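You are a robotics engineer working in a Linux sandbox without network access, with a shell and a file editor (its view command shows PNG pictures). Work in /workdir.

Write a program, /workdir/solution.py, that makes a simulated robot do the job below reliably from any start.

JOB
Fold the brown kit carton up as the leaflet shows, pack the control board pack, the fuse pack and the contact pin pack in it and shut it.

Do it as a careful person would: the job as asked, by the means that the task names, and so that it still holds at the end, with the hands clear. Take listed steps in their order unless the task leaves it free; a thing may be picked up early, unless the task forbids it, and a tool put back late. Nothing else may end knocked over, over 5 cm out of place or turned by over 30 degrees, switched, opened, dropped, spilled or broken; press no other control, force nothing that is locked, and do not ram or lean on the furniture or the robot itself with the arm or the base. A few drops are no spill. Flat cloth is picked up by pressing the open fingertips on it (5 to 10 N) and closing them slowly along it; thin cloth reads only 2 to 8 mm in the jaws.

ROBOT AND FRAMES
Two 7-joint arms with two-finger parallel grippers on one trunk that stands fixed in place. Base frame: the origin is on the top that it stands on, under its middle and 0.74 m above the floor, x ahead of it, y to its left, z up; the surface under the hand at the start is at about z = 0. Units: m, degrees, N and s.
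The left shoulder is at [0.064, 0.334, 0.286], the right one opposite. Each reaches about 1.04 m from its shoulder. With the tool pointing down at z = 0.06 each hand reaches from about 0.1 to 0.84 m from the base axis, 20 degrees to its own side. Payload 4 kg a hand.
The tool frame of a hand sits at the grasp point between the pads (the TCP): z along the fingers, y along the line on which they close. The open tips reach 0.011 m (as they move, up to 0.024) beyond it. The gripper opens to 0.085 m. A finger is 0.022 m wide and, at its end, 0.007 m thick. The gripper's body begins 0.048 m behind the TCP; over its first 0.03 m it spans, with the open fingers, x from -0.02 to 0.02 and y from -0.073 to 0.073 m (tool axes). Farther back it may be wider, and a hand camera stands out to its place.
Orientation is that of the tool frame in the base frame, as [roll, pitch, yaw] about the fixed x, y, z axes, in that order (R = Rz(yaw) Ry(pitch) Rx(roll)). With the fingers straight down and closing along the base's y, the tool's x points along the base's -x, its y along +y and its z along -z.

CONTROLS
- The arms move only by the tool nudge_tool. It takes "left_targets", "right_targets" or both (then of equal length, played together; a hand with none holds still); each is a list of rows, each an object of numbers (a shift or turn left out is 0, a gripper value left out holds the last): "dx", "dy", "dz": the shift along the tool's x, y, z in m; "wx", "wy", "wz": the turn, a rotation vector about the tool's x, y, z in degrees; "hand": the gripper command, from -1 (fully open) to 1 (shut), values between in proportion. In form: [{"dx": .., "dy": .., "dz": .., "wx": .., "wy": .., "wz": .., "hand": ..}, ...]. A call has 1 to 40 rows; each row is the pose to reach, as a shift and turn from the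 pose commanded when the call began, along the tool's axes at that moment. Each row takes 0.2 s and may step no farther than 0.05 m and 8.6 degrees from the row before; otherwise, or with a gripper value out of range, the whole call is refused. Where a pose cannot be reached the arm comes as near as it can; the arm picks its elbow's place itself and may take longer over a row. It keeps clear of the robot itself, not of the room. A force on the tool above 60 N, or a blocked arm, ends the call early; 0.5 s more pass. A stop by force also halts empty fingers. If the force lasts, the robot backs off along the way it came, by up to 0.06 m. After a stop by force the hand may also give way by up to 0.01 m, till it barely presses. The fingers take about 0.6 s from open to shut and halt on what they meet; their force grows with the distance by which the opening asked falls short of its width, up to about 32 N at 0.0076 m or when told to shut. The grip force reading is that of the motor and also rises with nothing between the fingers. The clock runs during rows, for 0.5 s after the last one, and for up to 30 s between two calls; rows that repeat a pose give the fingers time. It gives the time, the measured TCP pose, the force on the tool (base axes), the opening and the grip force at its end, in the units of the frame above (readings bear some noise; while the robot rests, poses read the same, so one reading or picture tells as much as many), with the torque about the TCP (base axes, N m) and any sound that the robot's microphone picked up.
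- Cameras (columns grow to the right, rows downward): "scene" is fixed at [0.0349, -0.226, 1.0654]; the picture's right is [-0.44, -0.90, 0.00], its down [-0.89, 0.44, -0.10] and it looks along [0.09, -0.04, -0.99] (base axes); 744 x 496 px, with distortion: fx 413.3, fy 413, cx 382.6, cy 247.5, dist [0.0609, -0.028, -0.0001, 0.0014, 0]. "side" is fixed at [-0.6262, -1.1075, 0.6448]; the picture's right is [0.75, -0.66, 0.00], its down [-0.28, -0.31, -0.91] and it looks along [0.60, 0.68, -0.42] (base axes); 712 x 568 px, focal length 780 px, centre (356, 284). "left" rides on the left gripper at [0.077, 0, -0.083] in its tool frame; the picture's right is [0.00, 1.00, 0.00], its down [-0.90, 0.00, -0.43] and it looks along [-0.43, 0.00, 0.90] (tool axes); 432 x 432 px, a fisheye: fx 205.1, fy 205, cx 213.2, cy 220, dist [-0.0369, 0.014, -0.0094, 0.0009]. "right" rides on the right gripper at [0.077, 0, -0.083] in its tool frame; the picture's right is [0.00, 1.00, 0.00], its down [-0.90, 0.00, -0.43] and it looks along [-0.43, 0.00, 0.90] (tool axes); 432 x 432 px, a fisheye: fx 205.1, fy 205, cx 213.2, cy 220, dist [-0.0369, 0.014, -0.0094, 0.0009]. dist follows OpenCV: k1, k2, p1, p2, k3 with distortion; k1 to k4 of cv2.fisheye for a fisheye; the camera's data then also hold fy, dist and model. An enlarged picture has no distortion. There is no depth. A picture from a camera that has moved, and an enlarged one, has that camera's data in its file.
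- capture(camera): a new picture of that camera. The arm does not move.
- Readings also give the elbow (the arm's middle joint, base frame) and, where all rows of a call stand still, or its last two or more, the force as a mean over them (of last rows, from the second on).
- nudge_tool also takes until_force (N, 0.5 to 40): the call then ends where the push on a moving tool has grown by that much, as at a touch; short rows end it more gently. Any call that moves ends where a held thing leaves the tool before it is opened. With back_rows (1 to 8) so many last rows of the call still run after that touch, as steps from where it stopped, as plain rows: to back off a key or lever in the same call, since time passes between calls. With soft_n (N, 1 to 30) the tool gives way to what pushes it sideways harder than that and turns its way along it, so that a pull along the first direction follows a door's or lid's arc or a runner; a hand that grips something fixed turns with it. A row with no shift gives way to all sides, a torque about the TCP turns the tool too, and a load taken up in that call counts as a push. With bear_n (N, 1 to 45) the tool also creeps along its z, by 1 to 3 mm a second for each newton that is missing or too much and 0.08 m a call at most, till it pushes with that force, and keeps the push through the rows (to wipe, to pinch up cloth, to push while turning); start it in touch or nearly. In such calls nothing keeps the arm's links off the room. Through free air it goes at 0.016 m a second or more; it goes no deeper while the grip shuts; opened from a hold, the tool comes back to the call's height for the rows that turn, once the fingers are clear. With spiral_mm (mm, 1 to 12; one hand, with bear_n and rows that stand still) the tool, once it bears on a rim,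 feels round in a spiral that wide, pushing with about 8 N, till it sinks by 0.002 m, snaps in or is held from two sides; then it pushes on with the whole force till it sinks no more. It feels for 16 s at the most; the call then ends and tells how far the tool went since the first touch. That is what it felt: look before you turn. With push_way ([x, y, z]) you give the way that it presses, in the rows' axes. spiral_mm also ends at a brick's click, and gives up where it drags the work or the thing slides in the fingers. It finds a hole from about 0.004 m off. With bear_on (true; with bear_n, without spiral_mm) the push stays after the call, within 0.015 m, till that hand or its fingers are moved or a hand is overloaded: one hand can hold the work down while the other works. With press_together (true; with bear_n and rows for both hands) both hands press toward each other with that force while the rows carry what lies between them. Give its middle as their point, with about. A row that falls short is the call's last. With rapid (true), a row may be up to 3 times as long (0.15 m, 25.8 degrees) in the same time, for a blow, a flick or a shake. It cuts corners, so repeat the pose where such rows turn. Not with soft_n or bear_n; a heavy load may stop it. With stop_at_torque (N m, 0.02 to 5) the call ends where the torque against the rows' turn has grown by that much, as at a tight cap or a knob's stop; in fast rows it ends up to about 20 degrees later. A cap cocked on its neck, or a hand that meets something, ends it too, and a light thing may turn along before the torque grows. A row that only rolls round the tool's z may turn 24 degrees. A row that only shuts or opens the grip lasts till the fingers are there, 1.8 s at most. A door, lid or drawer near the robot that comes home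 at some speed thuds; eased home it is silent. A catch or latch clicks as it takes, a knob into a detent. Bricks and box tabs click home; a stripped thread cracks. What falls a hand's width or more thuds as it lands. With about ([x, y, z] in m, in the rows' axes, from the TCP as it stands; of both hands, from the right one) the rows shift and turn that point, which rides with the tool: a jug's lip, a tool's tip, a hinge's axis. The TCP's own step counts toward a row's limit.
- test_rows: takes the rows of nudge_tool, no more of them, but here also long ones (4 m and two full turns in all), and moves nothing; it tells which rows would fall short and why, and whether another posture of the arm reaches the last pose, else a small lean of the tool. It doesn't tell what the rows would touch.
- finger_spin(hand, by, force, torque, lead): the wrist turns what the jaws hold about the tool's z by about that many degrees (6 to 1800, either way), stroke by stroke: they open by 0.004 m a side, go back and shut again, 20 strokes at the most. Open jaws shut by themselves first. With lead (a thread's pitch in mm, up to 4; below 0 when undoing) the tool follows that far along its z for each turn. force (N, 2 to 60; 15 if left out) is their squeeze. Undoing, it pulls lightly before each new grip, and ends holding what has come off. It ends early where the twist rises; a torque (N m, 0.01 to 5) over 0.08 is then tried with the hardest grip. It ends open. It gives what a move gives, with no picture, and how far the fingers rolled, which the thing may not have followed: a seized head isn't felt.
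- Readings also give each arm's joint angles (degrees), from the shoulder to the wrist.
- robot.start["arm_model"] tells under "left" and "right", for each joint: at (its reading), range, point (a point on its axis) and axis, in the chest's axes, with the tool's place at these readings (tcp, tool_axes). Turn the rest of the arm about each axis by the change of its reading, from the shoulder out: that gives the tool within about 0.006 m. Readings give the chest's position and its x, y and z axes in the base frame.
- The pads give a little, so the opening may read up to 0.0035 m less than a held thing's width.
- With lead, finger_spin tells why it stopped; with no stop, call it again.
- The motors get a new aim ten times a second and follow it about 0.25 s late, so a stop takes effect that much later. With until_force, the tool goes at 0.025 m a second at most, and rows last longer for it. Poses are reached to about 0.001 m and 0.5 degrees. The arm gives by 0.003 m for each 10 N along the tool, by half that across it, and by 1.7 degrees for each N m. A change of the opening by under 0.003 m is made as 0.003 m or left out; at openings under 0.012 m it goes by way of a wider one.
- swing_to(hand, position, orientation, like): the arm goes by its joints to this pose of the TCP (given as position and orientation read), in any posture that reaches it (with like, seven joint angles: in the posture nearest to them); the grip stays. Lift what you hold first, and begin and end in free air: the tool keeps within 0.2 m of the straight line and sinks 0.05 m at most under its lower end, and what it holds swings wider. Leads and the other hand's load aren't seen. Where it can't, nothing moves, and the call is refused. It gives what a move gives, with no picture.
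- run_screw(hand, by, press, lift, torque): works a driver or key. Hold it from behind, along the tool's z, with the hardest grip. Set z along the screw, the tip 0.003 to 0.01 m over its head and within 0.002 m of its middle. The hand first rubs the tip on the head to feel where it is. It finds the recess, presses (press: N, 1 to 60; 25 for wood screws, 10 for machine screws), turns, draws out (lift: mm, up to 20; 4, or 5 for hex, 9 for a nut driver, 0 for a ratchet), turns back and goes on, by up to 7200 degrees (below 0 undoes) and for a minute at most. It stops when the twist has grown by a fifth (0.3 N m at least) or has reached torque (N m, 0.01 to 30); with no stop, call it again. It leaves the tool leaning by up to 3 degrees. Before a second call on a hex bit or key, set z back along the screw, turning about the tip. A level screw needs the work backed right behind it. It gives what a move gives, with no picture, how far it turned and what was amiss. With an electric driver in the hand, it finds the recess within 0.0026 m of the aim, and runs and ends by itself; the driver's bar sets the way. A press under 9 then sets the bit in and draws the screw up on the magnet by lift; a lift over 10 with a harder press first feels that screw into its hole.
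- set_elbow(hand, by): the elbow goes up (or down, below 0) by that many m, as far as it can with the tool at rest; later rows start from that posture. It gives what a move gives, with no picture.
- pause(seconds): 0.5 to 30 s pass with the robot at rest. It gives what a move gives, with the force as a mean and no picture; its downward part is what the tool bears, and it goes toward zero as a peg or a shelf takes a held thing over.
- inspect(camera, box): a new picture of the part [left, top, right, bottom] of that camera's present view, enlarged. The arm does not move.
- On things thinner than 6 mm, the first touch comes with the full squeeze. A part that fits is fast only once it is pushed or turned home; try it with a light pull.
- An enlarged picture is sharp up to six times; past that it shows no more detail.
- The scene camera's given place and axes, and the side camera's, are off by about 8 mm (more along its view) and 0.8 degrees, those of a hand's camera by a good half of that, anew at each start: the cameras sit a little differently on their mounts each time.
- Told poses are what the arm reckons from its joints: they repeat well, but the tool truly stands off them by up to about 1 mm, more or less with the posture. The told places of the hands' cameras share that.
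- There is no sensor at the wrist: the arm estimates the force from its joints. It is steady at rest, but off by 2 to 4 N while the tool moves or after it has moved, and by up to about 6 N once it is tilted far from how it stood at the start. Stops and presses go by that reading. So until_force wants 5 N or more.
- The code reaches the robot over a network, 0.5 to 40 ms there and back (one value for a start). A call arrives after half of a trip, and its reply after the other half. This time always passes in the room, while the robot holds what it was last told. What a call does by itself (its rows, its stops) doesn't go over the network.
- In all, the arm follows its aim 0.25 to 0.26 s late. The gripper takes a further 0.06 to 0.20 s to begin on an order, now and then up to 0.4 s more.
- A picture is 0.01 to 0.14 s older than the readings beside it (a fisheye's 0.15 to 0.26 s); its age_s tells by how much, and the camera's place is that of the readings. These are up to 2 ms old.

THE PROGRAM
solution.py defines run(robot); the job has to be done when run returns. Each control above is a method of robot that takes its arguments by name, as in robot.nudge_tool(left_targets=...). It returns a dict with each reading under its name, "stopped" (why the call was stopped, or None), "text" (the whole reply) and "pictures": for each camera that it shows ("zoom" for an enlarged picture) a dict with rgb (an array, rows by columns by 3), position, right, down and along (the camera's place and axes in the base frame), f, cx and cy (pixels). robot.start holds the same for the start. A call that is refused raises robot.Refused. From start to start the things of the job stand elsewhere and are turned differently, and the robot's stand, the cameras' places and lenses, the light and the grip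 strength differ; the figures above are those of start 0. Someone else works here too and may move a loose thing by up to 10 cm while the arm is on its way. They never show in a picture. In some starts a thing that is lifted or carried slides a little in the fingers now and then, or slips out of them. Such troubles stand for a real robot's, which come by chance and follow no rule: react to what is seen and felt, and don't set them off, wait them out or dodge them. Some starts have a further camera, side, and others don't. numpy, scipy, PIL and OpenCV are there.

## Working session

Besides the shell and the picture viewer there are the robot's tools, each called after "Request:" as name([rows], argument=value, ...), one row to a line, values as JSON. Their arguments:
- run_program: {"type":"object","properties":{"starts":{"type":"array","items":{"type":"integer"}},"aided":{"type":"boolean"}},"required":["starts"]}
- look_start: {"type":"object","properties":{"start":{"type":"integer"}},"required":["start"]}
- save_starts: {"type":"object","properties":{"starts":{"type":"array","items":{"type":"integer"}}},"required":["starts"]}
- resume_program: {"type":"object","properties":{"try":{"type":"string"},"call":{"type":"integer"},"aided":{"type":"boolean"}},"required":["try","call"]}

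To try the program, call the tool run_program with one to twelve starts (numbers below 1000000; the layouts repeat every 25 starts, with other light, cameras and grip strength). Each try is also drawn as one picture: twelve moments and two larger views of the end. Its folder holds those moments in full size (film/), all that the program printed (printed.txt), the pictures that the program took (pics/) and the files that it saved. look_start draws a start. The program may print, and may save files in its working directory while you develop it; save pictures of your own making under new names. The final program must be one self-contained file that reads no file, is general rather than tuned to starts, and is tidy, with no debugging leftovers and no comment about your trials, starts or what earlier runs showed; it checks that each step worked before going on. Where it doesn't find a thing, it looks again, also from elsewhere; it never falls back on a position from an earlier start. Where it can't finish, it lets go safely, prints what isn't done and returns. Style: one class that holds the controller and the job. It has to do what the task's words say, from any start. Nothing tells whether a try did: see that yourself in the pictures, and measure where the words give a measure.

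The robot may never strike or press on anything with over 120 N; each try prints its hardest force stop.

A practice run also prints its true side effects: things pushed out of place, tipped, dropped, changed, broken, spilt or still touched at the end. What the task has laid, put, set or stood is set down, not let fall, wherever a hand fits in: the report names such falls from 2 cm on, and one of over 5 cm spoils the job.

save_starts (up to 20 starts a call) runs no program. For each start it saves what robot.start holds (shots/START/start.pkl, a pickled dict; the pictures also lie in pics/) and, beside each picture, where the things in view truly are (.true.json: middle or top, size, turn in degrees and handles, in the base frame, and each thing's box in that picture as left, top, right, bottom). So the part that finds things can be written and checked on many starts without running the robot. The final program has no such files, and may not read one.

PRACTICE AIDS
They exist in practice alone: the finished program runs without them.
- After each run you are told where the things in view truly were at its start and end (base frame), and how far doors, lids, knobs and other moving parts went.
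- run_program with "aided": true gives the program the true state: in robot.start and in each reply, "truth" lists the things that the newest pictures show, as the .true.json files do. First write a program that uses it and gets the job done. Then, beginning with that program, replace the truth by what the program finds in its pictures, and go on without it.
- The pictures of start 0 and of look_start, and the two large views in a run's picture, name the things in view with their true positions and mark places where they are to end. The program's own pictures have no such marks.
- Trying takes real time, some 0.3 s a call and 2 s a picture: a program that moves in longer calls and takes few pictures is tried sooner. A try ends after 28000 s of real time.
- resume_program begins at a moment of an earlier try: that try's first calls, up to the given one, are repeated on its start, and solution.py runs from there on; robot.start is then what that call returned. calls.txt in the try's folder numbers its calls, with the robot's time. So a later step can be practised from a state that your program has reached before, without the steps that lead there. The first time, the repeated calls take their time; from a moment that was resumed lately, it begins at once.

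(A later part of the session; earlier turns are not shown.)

```bash
cd /workdir/dev; cat p0_head.py p1_motion.py | head -c 29000
```

```text
"""Folds the kit carton up as its leaflet shows, packs the three packs in it and shuts it."""
import re
from collections import namedtuple
from functools import partial
from itertools import product

import cv2
import numpy as np
from scipy.optimize import least_squares
from scipy.spatial import cKDTree
from scipy.spatial.transform import Rotation

HANDS = ("left", "right")
OTHER = {"left": "right", "right": "left"}
UP = np.array([0.0, 0.0, 1.0])
WIDE = 0.085                                    # full opening of a gripper
FINGER_WIDTH, FINGER_THICK = 0.022, 0.007
CARD = 0.003                                    # thickness of the card
FAIR = 4.0                                      # plans that cost less keep well clear of limits and things
KINDS = UNKNOWN, TABLE, BROWN, WHITE, BY_ARM, PINK, GREEN, BLUE = range(8)   # what a pixel shows


def _both_halves(half):
    return half + [(-u, v) for u, v in reversed(half)]


def _blank():
    """The flat blank in mm; u runs across it, v from the front wall to the lid.

    For each panel: its parent, a point of its crease, the way from the crease outward, its outline.
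    """
    def strip(parent, way, half):
        return parent, (0, half[0][1]), (0, way), _both_halves(half)

    panels = {
        "floor": (None, (0, 0), (0, 1), _both_halves([(91.5, -76.7), (91.5, 76.7)])),
        "front": strip("floor", -1, [(93, -76.7), (93, -124.7)]),
        "rim": strip("front", -1, [(88.7, -124.7), (88.7, -131.2)]),
        "inner": strip("rim", -1, [(88.5, -131.2), (85.7, -176.2), (68, -176.2), (66, -179.5),
                                   (35, -179.5), (33, -176.2)]),
        "back": strip("floor", 1, [(91.5, 76.7), (91.5, 124.5)]),
        "lid": strip("back", 1, [(87.3, 124.5), (87.3, 267.6)]),
        "flap": strip("lid", 1, [(82, 267.6), (70.7, 307)]),
    }
    for sign, end in ((1, "far"), (-1, "near")):
        for name, parent, crease, way, outline in (
            ("side", "floor", (91.5, 0), (1, 0), [(91.5, -73.5), (139.5, -73.5), (139.5, 73.5), (91.5, 73.5)]),
            ("front ear", end + " side", (116, -73.3), (0, -1),
             [(94.6, -73.3), (137.5, -73.3), (137.5, -111.5), (127.5, -131.7), (94.6, -131.7)]),
            ("back ear", end + " side", (116, 73.3), (0, 1),
             [(94.6, 73.3), (137.5, 73.3), (137.5, 107.5), (127.5, 127.5), (94.6, 127.5)]),
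            ("wing", "lid", (87, 210), (1, 0),
             [(87, 131), (95, 132.5), (103, 138), (112, 148), (120, 160), (127, 175), (127, 245.5), (87, 260)]),
        ):
            panels[f"{end} {name}"] = (parent, (sign * crease[0], crease[1]), (sign * way[0], way[1]),
                                       [(sign * u, v) for u, v in outline])
    return panels


Panel = namedtuple("Panel", "parent crease way outline")
PANELS = {name: Panel(parent, np.array([*crease, 0.0]) / 1000, np.array([*way, 0.0]),
                      np.array([(u, v, 0.0) for u, v in outline]) / 1000)
          for name, (parent, crease, way, outline) in _blank().items()}

# The packs in the order of packing: colour; length, width and height; where each goes in the carton (u, v);
# and whether it lies there with its length across, in which case it is gripped by its ends.
Pack = namedtuple("Pack", "kind size place across")
PACKS = {"control board pack": Pack(GREEN, (0.085, 0.056, 0.020), (-0.035, -0.013), False),
         "fuse pack": Pack(PINK, (0.060, 0.040, 0.018), (0.033, 0.045), True),
         "contact pin pack": Pack(BLUE, (0.065, 0.036, 0.018), (0.037, -0.020), False)}
LEAFLET = np.array([(0, -0.21, 0), (0, 0.21, 0), (0.135, 0.21, 0.265), (0.135, -0.21, 0.265)])   # its leaning face
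LEAFLET_DEPTH = 0.193

CELL = 0.005                                    # the map of the table
MAP = np.stack(np.meshgrid(np.arange(-0.4, 0.7, CELL), np.arange(-0.9, 0.9, CELL), 0.0, indexing="ij"), -1)[:, :, 0]

# Balls round a hand, in its tool frame: x, y, z, radius, and the share of the opening that adds to y.
HAND_BALLS = np.array(
    [(0, s * y, z, r, s * k) for s in (1, -1) for y, z, r, k in
     ((0.004, 0.010, 0.012, 0.5), (0.008, -0.012, 0.014, 0.5), (0.020, -0.036, 0.020, 0.4), (0.040, -0.062, 0.022, 0.15))]
    + [(0, 0, -0.075, 0.038, 0), (0, 0, -0.12, 0.042, 0), (0, 0, -0.17, 0.044, 0), (0, 0, -0.215, 0.044, 0),
       (0, 0, -0.26, 0.046, 0), (0.082, 0, -0.092, 0.022, 0), (-0.05, 0, -0.066, 0.02, 0), (-0.05, 0, -0.095, 0.02, 0),
       (0.055, 0.025, -0.16, 0.026, 0), (0.055, -0.025, -0.16, 0.026, 0),
       (0.02, 0, 0.008, 0.03, 0), (-0.02, 0, 0.008, 0.03, 0)])
FINGER_BALLS, LOAD_BALLS = [0, 1, 4, 5], [len(HAND_BALLS) - 2, len(HAND_BALLS) - 1]
ARM_BALLS = [(1, 3, k) for k in (0.3, 0.48, 0.66, 0.84, 1.0)] + [(3, 5, k) for k in (0.2, 0.4, 0.6, 0.8, 1.0)]
RADII = np.r_[HAND_BALLS[:, 3], [0.05] * len(ARM_BALLS)]
KEEP_OFF = np.r_[HAND_BALLS[:, 3], [0.085] * 5, [0.05] * 5]      # the radii between one arm and the other

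Step = namedtuple("Step", "pose width")                  # a tool pose and the opening that goes with it
Stroke = namedtuple("Stroke", "steps pace hold", defaults=[0])   # steps played in one go, then a rest in s
Move = namedtuple("Move", "hand steps cost tag")         # one way to do a stroke
Plan = namedtuple("Plan", "move joints balls cost")      # that way, with the arm's postures along it
# A two-handed step: the ways to do it, the ways to hold the carton meanwhile, the panels that it moves,
# and whether the carton is held by its rim.
Work = namedtuple("Work", "moves pins moving by_rim", defaults=[(), False])
# A fold: its crease, the works that can make it, how one is played, the angles that it leaves, the least that will do.
Fold = namedtuple("Fold", "name works play after least")
# A picture: the camera's name, pose and lens; each pixel's colour and kind.
View = namedtuple("View", "camera pose lens colours kinds")
LID = ("back", "lid", "flap", "far wing", "near wing")
FRONT = ("front", "rim", "inner")


class Stuck(Exception):
    """A step of the job cannot be done."""


def unit(v):
    v = np.asarray(v, float)
    return v / np.linalg.norm(v, axis=-1, keepdims=True)


def turn(axis, degrees):
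    x, y, z = axis
    cross = np.array([[0, -z, y], [z, 0, -x], [-y, x, 0]]) / np.sqrt(x * x + y * y + z * z)
    return np.eye(3) + np.sin(np.radians(degrees)) * cross + (1 - np.cos(np.radians(degrees))) * cross @ cross


def frame(axes, origin):
    pose = np.eye(4)
    pose[:3, :3], pose[:3, 3] = axes, origin
    return pose


def apply(pose, points):
    return np.asarray(points, float) @ pose[:3, :3].T + pose[:3, 3]


def moved(step, shift):
    return Step(frame(step.pose[:3, :3], step.pose[:3, 3] + shift), step.width)


def tool_axes(closing, lean=(0, 0, 0)):
    """Fingers down and closing along `closing`; then the wrist leans along `lean`, by its length in degrees."""
    y = unit(closing)
    axes = np.column_stack([np.cross(y, -UP), y, -UP])
    size = np.linalg.norm(lean)
    return turn(np.cross(UP, lean), size) @ axes if size > 1e-9 else axes


def tip_length(width):
    """How far the fingertips reach beyond the TCP at this opening."""
    return 0.024 - 0.057 * (1 - np.sqrt(1 - (width / 0.114 - 0.087) ** 2))


def tip_at(point, axes, width=0.0):
    return Step(frame(axes, np.asarray(point) - tip_length(width) * axes[:, 2]), width)


def tip_of(step):
    return apply(step.pose, (0, 0, tip_length(step.width)))


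def tip_corner(axes, toward):
    """From the middle of the shut fingertips to their edge or corner that reaches farthest that way."""
    share = np.clip(unit(toward) @ axes[:, :2] / 0.05, -1, 1)
    return axes[:, :2] @ (share * (FINGER_WIDTH / 2, FINGER_THICK))


def open_tip(axes, finger, toward):
    """From the middle between the wide open fingertips to the point of the one on the `finger` side
    that reaches farthest that way."""
    side = np.sign(axes[:, 1] @ finger)
    corners = np.array([(x, side * (WIDE / 2 + y), z) for x in (-0.01, 0.01) for y, z in ((0, 0), (0.007, 0), (0.0115, -0.003))]) @ axes.T
    reach = corners @ unit(toward)
    return corners[reach > reach.max() - 0.0005].mean(0)


def hand_balls(pose, width, loaded=False):
    """Middles of the balls that enclose a hand, for any array of poses."""
    width = np.broadcast_to(width, pose.shape[:-2])[..., None]
    local = np.broadcast_to(HAND_BALLS[:, :3], pose.shape[:-2] + (len(HAND_BALLS), 3)).copy()
    local[..., 1] += width * HAND_BALLS[:, 4]
    local[..., FINGER_BALLS, 2] += tip_length(width) - 0.024
    if not loaded:
        local[..., LOAD_BALLS, :] = (0, 0, -0.12)
    return local @ np.swapaxes(pose[..., :3, :3], -1, -2) + pose[..., None, :3, 3]


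def hand_gap(steps, points):
    """Least gap between a hand at any of these steps and the points."""
    balls = hand_balls(np.array([step.pose for step in steps]), np.array([step.width for step in steps]))
    return (np.linalg.norm(balls[:, :, None] - points, axis=-1).min(-1, initial=1) - HAND_BALLS[:, 3]).min()


def move_of(hand, strokes, cost):
    strokes = [Stroke(*stroke) for stroke in strokes]
    return Move(hand, [step for stroke in strokes for step in stroke.steps], cost, strokes)


def steps_between(a, b, length, degrees=7.0):
    """Even steps from a to b (without a), with the fingertips on a straight line."""
    spin = Rotation.from_matrix(a.pose[:3, :3].T @ b.pose[:3, :3]).as_rotvec()
    start, end = tip_of(a), tip_of(b)
    count = int(max(np.linalg.norm(end - start) / length, np.degrees(np.linalg.norm(spin)) / degrees) - 1e-6) + 1
    return [tip_at(start + k * (end - start), a.pose[:3, :3] @ Rotation.from_rotvec(k * spin).as_matrix(),
                   a.width + k * (b.width - a.width)) for k in np.arange(1, count + 1) / count]


def key_steps(steps, count):
    """So many of the steps, in their order; each takes the tool and the wrist farthest from those picked before."""
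    poses = np.array([step.pose for step in steps])
    marks = np.concatenate([poses[:, :3, 3], poses[:, :3, 3] - 0.3 * poses[:, :3, 2]], axis=1)
    gaps, picked = np.linalg.norm(marks[:, None] - marks, axis=-1), [0]
    while len(picked) < count:
        picked.append(gaps[picked].min(0).argmax())
    return [steps[k] for k in sorted(picked)]


def on_table(x, y, yaw):
    return frame(turn(UP, yaw), (x, y, 0))


def shifted(pose, x, y, yaw):
    """A pose turned about its own origin and shifted, both in the plane of the table."""
    return frame(turn(UP, yaw) @ pose[:3, :3], pose[:3, 3] + (x, y, 0))


def turn_between(a, b):
    spin = b[:3, :3] @ a[:3, :3].T
    return np.degrees(np.arctan2(spin[1, 0], spin[0, 0]))


def apart(a, b, lever=0.15):
    """How far two poses on the table differ, in m; a turn counts with this lever."""
    return max(np.linalg.norm((a - b)[:2, 3]), lever * np.radians(abs(turn_between(a, b))))


def toward(a, b, share):
    return shifted(a, *(share * (b - a)[:2, 3]), share * turn_between(a, b))


def poses_between(a, b, count):
    return [toward(a, b, share) for share in np.linspace(0, 1, count)]


def panel_pose(name, angles):
    """Takes a panel's points in the flat blank to where they are with the creases at these angles."""
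    panel = PANELS[name]
    if panel.parent is None:
        return np.eye(4)
    fold = turn((panel.way[1], -panel.way[0], 0), angles.get(name, 0.0))
    return panel_pose(panel.parent, angles) @ frame(fold, panel.crease - fold @ panel.crease)


def rectangle(length, width, height):
    return np.array([(1, 1, 2), (-1, 1, 2), (-1, -1, 2), (1, -1, 2)]) * (length, width, height) / 2


def border(outline, pitch):
    """Points about `pitch` apart round an outline."""
    return np.concatenate([np.linspace(a, b, int(np.linalg.norm(b - a) / pitch) + 1, endpoint=False)
                           for a, b in zip(outline, np.roll(outline, -1, axis=0))])


def fill(outline, pitch):
    """Points about `pitch` apart over a flat convex outline."""
    middle = np.mean(outline, axis=0)
    rings = int(np.linalg.norm(outline - middle, axis=1).max() / pitch) + 1
    return np.concatenate([middle[None]] + [border(middle + k * (outline - middle), pitch) for k in np.arange(1, rings + 1) / rings])


def cells(points):
    """The map's cells under these points."""
    index = np.round((np.asarray(points)[..., :2] - MAP[0, 0, :2]) / CELL).astype(int)
    return tuple(np.moveaxis(np.clip(index, 0, np.array(MAP.shape[:2]) - 1), -1, 0))


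def distance_in(area):
    """For each cell of the map, how far it lies inside the area."""
    return CELL * cv2.distanceTransform(area.astype(np.uint8), cv2.DIST_L2, 5)


def distance_to(points):
    """For each cell of the map, how far it lies from the nearest of the points."""
    area = np.ones(MAP.shape[:2], bool)
    area[cells(points)] = False
    return distance_in(area)


def sample(picture, pixels):
    pixels = np.clip(pixels, -9, 9999).astype(np.float32)
    if picture.dtype == np.float32:
        return cv2.remap(picture, pixels, None, cv2.INTER_LINEAR)
    column, row = np.moveaxis(np.round(pixels).astype(int), -1, 0)
    inside = (row >= 0) & (row < picture.shape[0]) & (column >= 0) & (column < picture.shape[1])
    return picture[row * inside, column * inside] * inside


OUTLINES = {name: border(panel.outline, 0.007) for name, panel in PANELS.items()}
SURFACES = {name: fill(panel.outline, 0.014) for name, panel in PANELS.items()}
LEAFLET_BASE = fill(np.array([*LEAFLET[:2], (LEAFLET_DEPTH, 0.21, 0), (LEAFLET_DEPTH, -0.21, 0)]), 0.015)
LEAFLET_POINTS = np.concatenate([fill(LEAFLET, 0.015), LEAFLET_BASE])


class CartonPacker:
    def __init__(self, robot):
        self.robot = robot
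        self.state = robot.start
        self.sounds = []
        self.aim = {hand: self.measured(hand) for hand in HANDS}
        self.arms = {hand: self.read_arm(hand) for hand in HANDS}
        self.mounts = self.mount_balls()
        self.random = np.random.default_rng(0)
        self.pinning = None          # (hand, spot on the blank) while a hand pins the carton down
        self.setbacks = 0            # how often the present fold has not taken; each time a good grip counts for more
        self.carrying = None         # the hand that holds a pack
        self.carton = frame(np.eye(3), CARD / 2 * UP)    # from the blank's (u, v, up) to the base frame
        self.planned = self.carton   # where the carton was when the present moves were planned
        self.angles = dict.fromkeys(PANELS, 0.0)         # crease angles in degrees
        self.leaflet = self.leaflet_home = on_table(9, 9, 0)     # the pose of the leaflet's foot, now and at the start
        self.clutter = np.zeros((0, 3))                  # points on other things that lie around
        self.packs = {}              # the pose of each loose pack that has been found
        self.packed = {}             # the pose, in the carton, of each pack that is in its place
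        self.casts = {}              # each camera's colour cast
        self.camera_errors = {camera: np.zeros(6) for camera in ("scene", *HANDS)}
        self.wall = (UP, 9.0)        # the way to the room's wall, and how far off it is
        self.inland = self.open = np.zeros(MAP.shape[:2])   # how far a place is from the table's edge, and from things
        self.update_obstacles()

    # ------------------------------------------------------------------ readings and plain moves

    def note(self, reply):
        self.state = reply
        self.sounds += [line for line in reply["text"].splitlines() if "click" in line]
        return reply

    def measured(self, hand):
        axes = Rotation.from_euler("xyz", self.state[hand + "_orientation"], degrees=True).as_matrix()
        return Step(frame(axes, self.state[hand + "_position"]), min(WIDE, self.state[hand + "_grip_width"]))

    def joints(self, hand):
        return np.radians(self.state[hand + "_joint angles"])

    def lag(self, hand):
        """How far the tool stands off its aim, which tells what pushes on it."""
        return self.measured(hand).pose[:3, 3] - self.aim[hand].pose[:3, 3]

    def play(self, paths, pace=0.02, **options):
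        """Moves the hands through their steps, `pace` m a row at most. Tells whether all were reached."""
        rows = {}
        for hand, steps in paths.items():
            rows[hand] = [row for a, b in zip([self.aim[hand], *steps], steps) for row in steps_between(a, b, pace)]
        first, count = 0, max(map(len, rows.values()))
        while first < count:
            batch = {hand: [steps[min(k, len(steps) - 1)] for k in range(first, min(count, first + 40))]
                     for hand, steps in rows.items()}
            targets = {hand + "_targets": [self.row(hand, step) for step in steps] for hand, steps in batch.items()}
            reply = self.note(self.robot.nudge_tool(**targets, **options))
            short = bool(reply["stopped"]) or "out of reach" in reply["text"]
            for hand, steps in batch.items():
                self.aim[hand] = Step(self.measured(hand).pose, steps[-1].width) if short else steps[-1]
            card_slid = re.search(r"stopped in row (\d+).*held thing left", reply["text"])
            if card_slid and not self.carrying:
                done = first + int(card_slid[1])
                for hand, steps in rows.items():
                    self.aim[hand] = Step(self.aim[hand].pose, steps[min(done, len(steps)) - 1].width)
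                return done >= count or self.play({hand: steps[min(done, len(steps) - 1):] for hand, steps in rows.items()}, pace, **options)
            if short:
                return False
            first += 40
        return True

    def row(self, hand, step):
        change = np.linalg.inv(self.aim[hand].pose) @ step.pose
        spin = Rotation.from_matrix(change[:3, :3]).as_rotvec(degrees=True)
        values = (*change[:3, 3], *spin, np.clip(1 - 2 * step.width / WIDE, -1, 1))
        return dict(zip(("dx", "dy", "dz", "wx", "wy", "wz", "hand"), map(float, values)))

    def grip(self, hand, width):
        step = Step(self.aim[hand].pose, width)
        self.note(self.robot.nudge_tool(**{hand + "_targets": [self.row(hand, step)]}))
        self.aim[hand] = step

    def swing(self, hand, joints):
        pose = self.forward(hand, joints)[0]
        try:
            reply = self.note(self.robot.swing_to(
                hand=hand, position=pose[:3, 3].tolist(), like=np.degrees(joints).tolist(),
                orientation=Rotation.from_matrix(pose[:3, :3]).as_euler("xyz", degrees=True).tolist()))
        except self.robot.Refused:
            return False
        self.aim[hand] = Step(self.measured(hand).pose if reply["stopped"] else pose, self.aim[hand].width)
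        return not reply["stopped"] and np.abs(self.joints(hand) - joints).max() < 0.25

    # ------------------------------------------------------------------ kinematics

    def read_arm(self, hand):
        model, chest = self.robot.start["arm_model"][hand], np.array(self.robot.start["chest position"])
        axes = unit(model["axis"])
        cross = np.array([np.cross(axis, -np.eye(3)) for axis in axes])
        low, high = np.radians(model["range"]).T
        return dict(at=np.radians(model["at"]), low=low, high=high, axes=axes, cross=cross, cross2=cross @ cross,
                    points=np.array(model["point"]) + chest,
                    tool=frame(np.array(model["tool_axes"]).T, np.array(model["tcp"]) + chest))

    def forward(self, hand, joints):
        """The tool's pose, and a point and the axis of each joint, for any array of postures."""
        arm = self.arms[hand]
        change = (joints - arm["at"])[..., None, None]
        turns = np.eye(3) + np.sin(change) * arm["cross"] + (1 - np.cos(change)) * arm["cross2"]
        shape = joints.shape[:-1]
        axes, shift = np.broadcast_to(np.eye(3), shape + (3, 3)), np.zeros(shape + (3,))
        points, ways = [], []
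        for k in range(7):
            points.append(axes @ arm["points"][k] + shift)
            ways.append(axes @ arm["axes"][k])
            axes = axes @ turns[..., k, :, :]
            shift = points[-1] - axes @ arm["points"][k]
        pose = np.zeros(shape + (4, 4))
        pose[..., :3, :] = axes @ arm["tool"][:3]
        pose[..., :3, 3] += shift
        pose[..., 3, 3] = 1
        return pose, np.stack(points, -2), np.stack(ways, -2)

    def inverse(self, hand, joints, goals, rounds):
        """Damped least squares from these postures to these poses: the postures, and what each still misses."""
        arm = self.arms[hand]
        for k in range(rounds + 1):
            pose, points, ways = self.forward(hand, joints)
            spin = np.cross(pose[:, :3, :3], goals[:, :3, :3], axis=1).sum(2) / 2
            miss = np.concatenate([goals[:, :3, 3] - pose[:, :3, 3], 0.3 * spin], axis=1)
            if k == rounds:
                return joints, np.linalg.norm(miss, axis=1)
            effect = np.concatenate([np.cross(ways, pose[:, None, :3, 3] - points), 0.3 * ways], axis=2)
            change = (effect @ np.linalg.solve(effect.transpose(0, 2, 1) @ effect + 1e-4 * np.eye(6), miss[..., None]))[..., 0]
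            change *= np.minimum(1, 0.5 / (np.abs(change).max(axis=1, keepdims=True) + 1e-9))
            joints = np.clip(joints + change, arm["low"], arm["high"])

    def first_guesses(self, hand, poses):
        """For each pose a few elbow-up postures that nearly reach it, worked out for an arm without offsets."""
        def about(axis, angles):
            return Rotation.from_rotvec(angles.reshape(-1, 1) * np.eye(3)[axis]).as_matrix().reshape(*angles.shape, 3, 3)

        upright, points, ways = self.forward(hand, np.zeros(7))
        upper, fore, tool = np.diff([*points[[1, 3, 5], 2], upright[2, 3]])
        signs = np.sign(ways.sum(1))
        target = (poses[:, :3, 3] - tool * poses[:, :3, 2] - (*points[0, :2], points[1, 2]))[:, None]
        elbow = np.arccos(np.clip(((target ** 2).sum(-1) - upper ** 2 - fore ** 2) / (2 * upper * fore), -1, 1))
        elbow, swivel = np.broadcast_arrays(elbow, np.radians([-44, -20, 0, 20, 44]))
        x, y, z = fore * np.sin(elbow) * np.cos(swivel), fore * np.sin(elbow) * np.sin(swivel), upper + fore * np.cos(elbow)
        slope = np.arccos(np.clip(target[..., 2] / np.hypot(x, z), -1, 1))
        base = np.arctan2(target[..., 1], target[..., 0]) - np.arctan2(y, np.hypot(x, z) * np.sin(slope))
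        shoulder = slope - np.arctan2(x, z)
        forearm = about(2, base) @ about(1, shoulder) @ about(2, swivel) @ about(1, elbow)
        rest = np.swapaxes(forearm, -1, -2) @ (poses[:, :3, :3] @ upright[:3, :3].T)[:, None]
        twist = np.arctan(rest[..., 1, 2] / (rest[..., 0, 2] + 1e-9))
        rest = about(2, -twist) @ rest
        joints = np.stack([base, shoulder, swivel, elbow, twist, np.arctan2(rest[..., 0, 2], rest[..., 2, 2]),
                           np.arctan2(rest[..., 1, 0], rest[..., 1, 1])], -1)
        return signs * ((joints + np.pi) % (2 * np.pi) - np.pi)

    # ------------------------------------------------------------------ clearance

    def mount_balls(self):
        """The robot's fixed parts as balls (x, y, z, radius): the camera mast and the feet of the arms."""
        mast = [(0, 0, 0.02, 0.05), (0, 0, 0.045, 0.048), (-0.17, 0, 0.8, 0.11)]
        mast += [(x, 0, 0.095, 0.027) for x in (-0.07, -0.04, 0, 0.025, 0.047)]
        mast += [(-0.26 * (z - 0.1), 0, z, 0.024) for z in np.arange(0.12, 0.75, 0.035)]
        feet = [(*self.arms[hand]["points"][0, :2], z, 0.066 if z < 0.2 else 0.08) for hand in HANDS for z in np.arange(0.02, 0.31, 0.04)]
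        return np.array(mast + feet)

    def carton_points(self, pose=None, without=(), angles=None):
        pose = self.carton if pose is None else pose
        return np.concatenate([apply(pose @ panel_pose(name, angles or self.angles), SURFACES[name])
                               for name in PANELS if name not in without] + [np.zeros((0, 3))])

    def pack_points(self, name):
        pose = self.packs[name] if name in self.packs else self.carton @ self.packed[name]
        return apply(pose, fill(rectangle(*PACKS[name].size), 0.012))

    def update_obstacles(self, without=()):
        nowhere, things = [(9, 9, 9)], [self.pack_points(name) for name in (*self.packs, *self.packed) if name not in without]
        things += [apply(self.leaflet, LEAFLET_POINTS)] * ("leaflet" not in without)
        self.fixed = cKDTree(np.concatenate([nowhere, self.clutter, *things]))
        card = self.carton_points(without=without)
        self.card = cKDTree(np.concatenate([nowhere, card[card[:, 2] > 0.008]]))

    def balls(self, hand, joints, width):
        """Middles of the balls that enclose the arm, for any array of postures."""
        pose, points, _ = self.forward(hand, joints)
        on_arm = np.stack([(1 - k) * points[..., a, :] + k * points[..., b, :] for a, b, k in ARM_BALLS], -2)
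        return np.concatenate([hand_balls(pose, width, self.carrying == hand), on_arm], -2)

    def balls_now(self, hand):
        return self.balls(hand, self.joints(hand), self.aim[hand].width)

    def clearance(self, balls, slack=None, touching=True):
        """Least gap to the room, the carton and the robot's fixed parts.

        With a slack the fingers may touch the table, and unless told otherwise the carton;
        the rest of the hand may then come so much nearer to both.
        """
        flat = balls.reshape(-1, 3)
        shape = balls.shape[:-1]
        card = self.card.query(flat, distance_upper_bound=0.085)[0].reshape(shape) - RADII
        table = balls[..., 2] - RADII
        if slack is not None:
            table[..., FINGER_BALLS] = 1
        if slack and touching:
            card[..., FINGER_BALLS] = 1
        card = np.minimum(card, table) + (slack or 0)
        fixed = np.minimum(self.fixed.query(flat, distance_upper_bound=0.085)[0], self.wall[1] - flat @ self.wall[0]).reshape(shape) - RADII
        near = flat[:, 0] < 0.21
        square = (flat[near] ** 2).sum(1)[:, None] + (self.mounts[:, :3] ** 2).sum(1) - 2 * flat[near] @ self.mounts[:, :3].T
        mounts = np.full(len(flat), 0.09)
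        mounts[near] = (np.sqrt(np.abs(square)) - self.mounts[:, 3]).min(1)
        mounts = mounts.reshape(shape) - RADII
        mounts[..., len(HAND_BALLS)] = 1
        return np.minimum(np.minimum(card, fixed), mounts).min(-1)

    @staticmethod
    def gap(balls, others):
        """Least gap between an arm in any array of postures and all the `others`, which are the other arm's balls."""
        others = np.reshape(others, (-1, len(RADII), 3))
        low, high = balls.reshape(-1, 3).min(0) - 0.2, balls.reshape(-1, 3).max(0) + 0.2
        keep = np.ones(others.shape[:2], bool)
        keep[1:] = (np.diff(np.floor(others / 0.012), axis=0) != 0).any(-1)
        keep &= ((others > low) & (others < high)).all(-1)
        radii, others = np.broadcast_to(KEEP_OFF, keep.shape)[keep].astype(np.float32), others[keep].astype(np.float32)
        flat = balls.reshape(-1, 3).astype(np.float32)
        square = flat @ (-2 * others.T)
        square += (others ** 2).sum(-1)
        square += (flat ** 2).sum(-1)[:, None] + np.float32(1e-6)
        nearest = (np.sqrt(square, out=square) - radii).min(-1, initial=0.2)
        return (nearest.reshape(balls.shape[:-1]) - KEEP_OFF).min(-1)

    # ------------------------------------------------------------------ planning

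    def plans(self, moves, slack=0.012, touching=True, samples=12):
        """Those of the moves that an arm can follow, with a posture for each, the best first."""
        found = []
        for hand in HANDS:
            own = [move for move in moves if move.hand == hand]
            if not own:
                continue
            arm, count = self.arms[hand], min(samples, max(len(move.steps) for move in own))
            picks = [key_steps(move.steps, count) for move in own]
            poses = np.array([[step.pose for step in steps] for steps in picks])
            widths = np.array([[step.width for step in steps] for steps in picks])
            guesses = self.first_guesses(hand, poses[:, 0])
            which = np.repeat(np.arange(len(own)), guesses.shape[1])
            track = guesses.reshape(-1, 1, 7)
            good = ((track > arm["low"]) & (track < arm["high"])).all((1, 2))
            track, which = track[good], which[good]
            for k in range(count):
                if not len(which):
                    break
                joints, miss = self.inverse(hand, track[:, -1], poses[which, k], 4 if k else 3)
                room = np.minimum(joints - arm["low"], arm["high"] - joints).min(1)
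                good = (miss < 0.002) & (room > np.radians(3))
                track, which = np.concatenate([track, joints[:, None]], axis=1)[good], which[good]
            if not len(which):
                continue
            track = track[:, 1:]
            balls = self.balls(hand, track, widths[which])
            free = self.clearance(balls, slack, touching).min(1)
            room = np.degrees(np.minimu
```

```bash
cd /workdir/dev; cat p0_head.py p1_motion.py | tail -c +28900
```

```text
         free = self.clearance(balls, slack, touching).min(1)
            room = np.degrees(np.minimum(track - arm["low"], arm["high"] - track).min((1, 2)))
            cost = (np.array([own[k].cost for k in which]) + 2 * np.clip(1 - room / 15, 0, 1) ** 2
                    + 3 * np.clip(1 - free / 0.03, 0, 1) ** 2 + 0.15 * np.abs(np.diff(track, axis=1)).max(2).sum(1)
                    + 0.1 * np.abs(track[:, 0] - self.joints(hand)).max(1)
                    + 0.3 * np.abs(track[:, :, 2]).max(1) ** 2 + 0.2 * np.abs(track[:, :, 4]).max(1) ** 2)
            kept = {}
            for k in np.argsort(cost):
                alike = kept.setdefault(which[k], [])
                if free[k] > 0.003 and len(alike) < 3 and all(np.abs(track[k, 0] - other).max() > 0.3 for other in alike):
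                    alike.append(track[k, 0])
                    found.append(Plan(own[which[k]], track[k], balls[k], cost[k]))
        return sorted(found, key=lambda plan: plan.cost)

    def lone_plans(self, moves, slack=0.012):
        """Plans for one hand, which leave the other arm room to stand upright."""
        upright = {hand: self.balls(hand, np.zeros(7), 0.0) for hand in HANDS}
        return [plan for plan in self.plans(moves, slack) if self.gap(plan.balls, upright[OTHER[plan.move.hand]]).min() > 0.02]

    def best_beside(self, plans, hand, others, limit=np.inf):
        """The best of this hand's plans while the other arm takes these postures: (cost, plan)."""
        plans, best = [plan for plan in plans if plan.move.hand == hand], (limit, None)
        for first in range(0, len(plans), 60):
            batch = plans[first:first + 60]
            if batch[0].cost >= best[0]:
                break
            balls = np.array([plan.balls for plan in batch])
            gap = self.gap(balls, others).min(1)
            costs = np.where(gap > 0.012, 3 * np.clip(1 - gap / 0.05, 0, 1) ** 2, np.inf) + [plan.cost for plan in batch]
            if costs.min() < best[0]:
                best = (costs.min(), batch[int(costs.argmin())])
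        return best

    def best_pair(self, firsts, seconds):
        """The best two plans that the two arms can carry out side by side: (cost, first, second)."""
        best = (np.inf, None, None)
        for hand in HANDS:
            for first in [plan for plan in firsts if plan.move.hand == hand][:16]:
                cost, second = self.best_beside(seconds, OTHER[hand], first.balls, best[0] - first.cost)
                if second:
                    best = (cost + first.cost, first, second)
        return best

    def route(self, hand, goal, width, direct, ceiling=None):
        """Postures to swing through to the goal, clear of everything; None if there are none.

        Given a ceiling, the load stays under it, and over places from which it could be picked up again.
        """
        arm, start, others = self.arms[hand], self.joints(hand), self.balls_now(OTHER[hand])

        def free(joints):
            balls = self.balls(hand, joints, width)
            gaps, load = [self.clearance(balls), self.gap(balls, others) - 0.01], balls[..., LOAD_BALLS, :].mean(-2)
            if ceiling:
                gaps += [self.inland[cells(load)] - 0.005, self.open[cells(load)] - 0.005, ceiling - load[..., 2]]
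            return np.stack(gaps, -1)

        def least(joints, end, at_end):
            way = np.abs(joints - end).max(-1, keepdims=True)
            return np.minimum(at_end + 0.3 * way, np.maximum(at_end, 0) + 0.04 * way)

        def clear(a, b):
            joints = a[..., None, :] + np.linspace(0, 1, 17)[:, None] * (b - a)[..., None, :]
            need = np.minimum(0.025, np.minimum(least(joints, start, at_start), least(joints, goal, at_goal)))
            return (free(joints) > need).all((-2, -1))

        at_start, at_goal = free(np.array([start, goal])) - 0.004
        if at_goal[1] < -0.004:
            return None
        if direct and clear(start, goal):
            return [goal]
        trees = [[start]], [[goal]]          # the ways found so far from either end
        between, bias = np.linspace(start, goal, 60), np.array([0, 0.5, 0, 0.3, 0, 0, 0]) * (not ceiling)
        if ceiling:
            between[::3, 1:6], between[1::3, 1:6] = np.radians([(25, 0, 135, 0, 38), (12, 0, 130, 0, 55)])      # the arm drawn in
        for spread in (0.08, 0.15, 0.3) * 5 if ceiling else (0.15, 0.3, 0.5) * 4:
            seeds = [self.random.choice([way[-1] for way in ways], 40) for ways in trees] + [between]
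            vias = np.concatenate(seeds) + spread * (self.random.normal(size=(140, 7)) - bias)
            vias = np.clip(vias, arm["low"] + 0.1, arm["high"] - 0.1)
            vias, links = vias[free(vias).min(-1) > 0.02], []
            for ways in trees if len(vias) else ():
                ends = np.array([way[-1] for way in ways])
                nearest = np.linalg.norm(vias[:, None] - ends, axis=-1).argmin(1)
                links.append({k: [*ways[nearest[k]], vias[k]] for k in np.flatnonzero(clear(ends[nearest], vias))})
                ways += links[-1].values()
            whole = [way[:-1] + links[1][k][::-1] for k, way in links[0].items() if k in links[1]] if links else []
            if whole:
                way = min(whole, key=lambda way: np.abs(np.diff(way, axis=0)).max(1).sum())
                for k in range(len(way) - 2, 0 if direct else 1, -1):
                    way = way[:k] + way[k + int(clear(way[k - 1], way[k + 1])):]
                return way[1:]
        return None

    def travel(self, hand, goal, width=None):
        """Brings the arm to a posture through free air. Tells whether it got there."""
        width = self.aim[hand].width if width is None else width
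        for attempt in range(3):
            if np.abs(goal - self.joints(hand)).max() < 0.02:
                break
            find = partial(self.route, hand, goal, max(width, self.aim[hand].width) if width else 0.0, not attempt)
            route = self.carrying == hand and (find(ceiling=0.2) or find(ceiling=0.32)) or find()
            if route is None:
                return False
            if not width and self.aim[hand].width:
                self.grip(hand, 0.0)
            if all(self.swing_in_parts(hand, joints) for joints in route):
                break
        else:
            return False
        if abs(width - self.aim[hand].width) > 1e-4:
            self.grip(hand, width)
        return True

    def swing_in_parts(self, hand, goal):
        """Short swings keep to the straight way between the postures."""
        start = self.joints(hand)
        parts = int(np.abs((goal - start) * (1, 1, 1, 1, 0.5, 0.7, 0.2)).max() / 0.7) + 1
        return all(self.swing(hand, joints) for joints in np.linspace(start, goal, parts + 1)[1:])

    def park(self, hand, *others):
        """Takes the arm up and out to its own side, clear of the other arm's coming postures."""
        postures = np.radians([(bearing, shoulder, 0, elbow, 0, 180 - shoulder - elbow, 0)
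                               for bearing in (-10, -35, -60, -90, 15) for shoulder, elbow in ((10, 85), (0, 80))])
        postures[:, 6] = self.joints(hand)[6]
        balls = self.balls(hand, postures, self.aim[hand].width)
        room = np.minimum(self.clearance(balls), self.gap(balls, [self.balls_now(OTHER[hand]), *(one for more in others for one in more)]) - 0.05)
        order = np.argsort(np.abs(postures - self.joints(hand)).max(1) + 50 * np.clip(0.03 - room, 0, None))
        return any(self.travel(hand, postures[k]) for k in order[:4])

    def make_way(self, plan):
        """Moves the other arm aside if it stands where this plan's arm has to work."""
        other = OTHER[plan.move.hand]
        if self.gap(plan.balls, self.balls_now(other)).min() < 0.05:
            self.park(other, plan.balls)

    def take_up(self, *plans):
        """Brings each plan's arm to its first posture, moving an arm that is in the way aside."""
        def arrive(plan):
            return self.travel(plan.move.hand, plan.joints[0], plan.move.steps[0].width)

        if all(arrive(plan) for plan in plans) or all(arrive(plan) for plan in plans[::-1]):
            return
        for plan in plans:
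            other = OTHER[plan.move.hand]
            if (not self.pinning or self.pinning[0] != other) and self.park(other, plan.balls[:1]):
                if arrive(plan) and all(arrive(rest) for rest in plans):
                    return
        raise Stuck("an arm finds no free way to its work")
```

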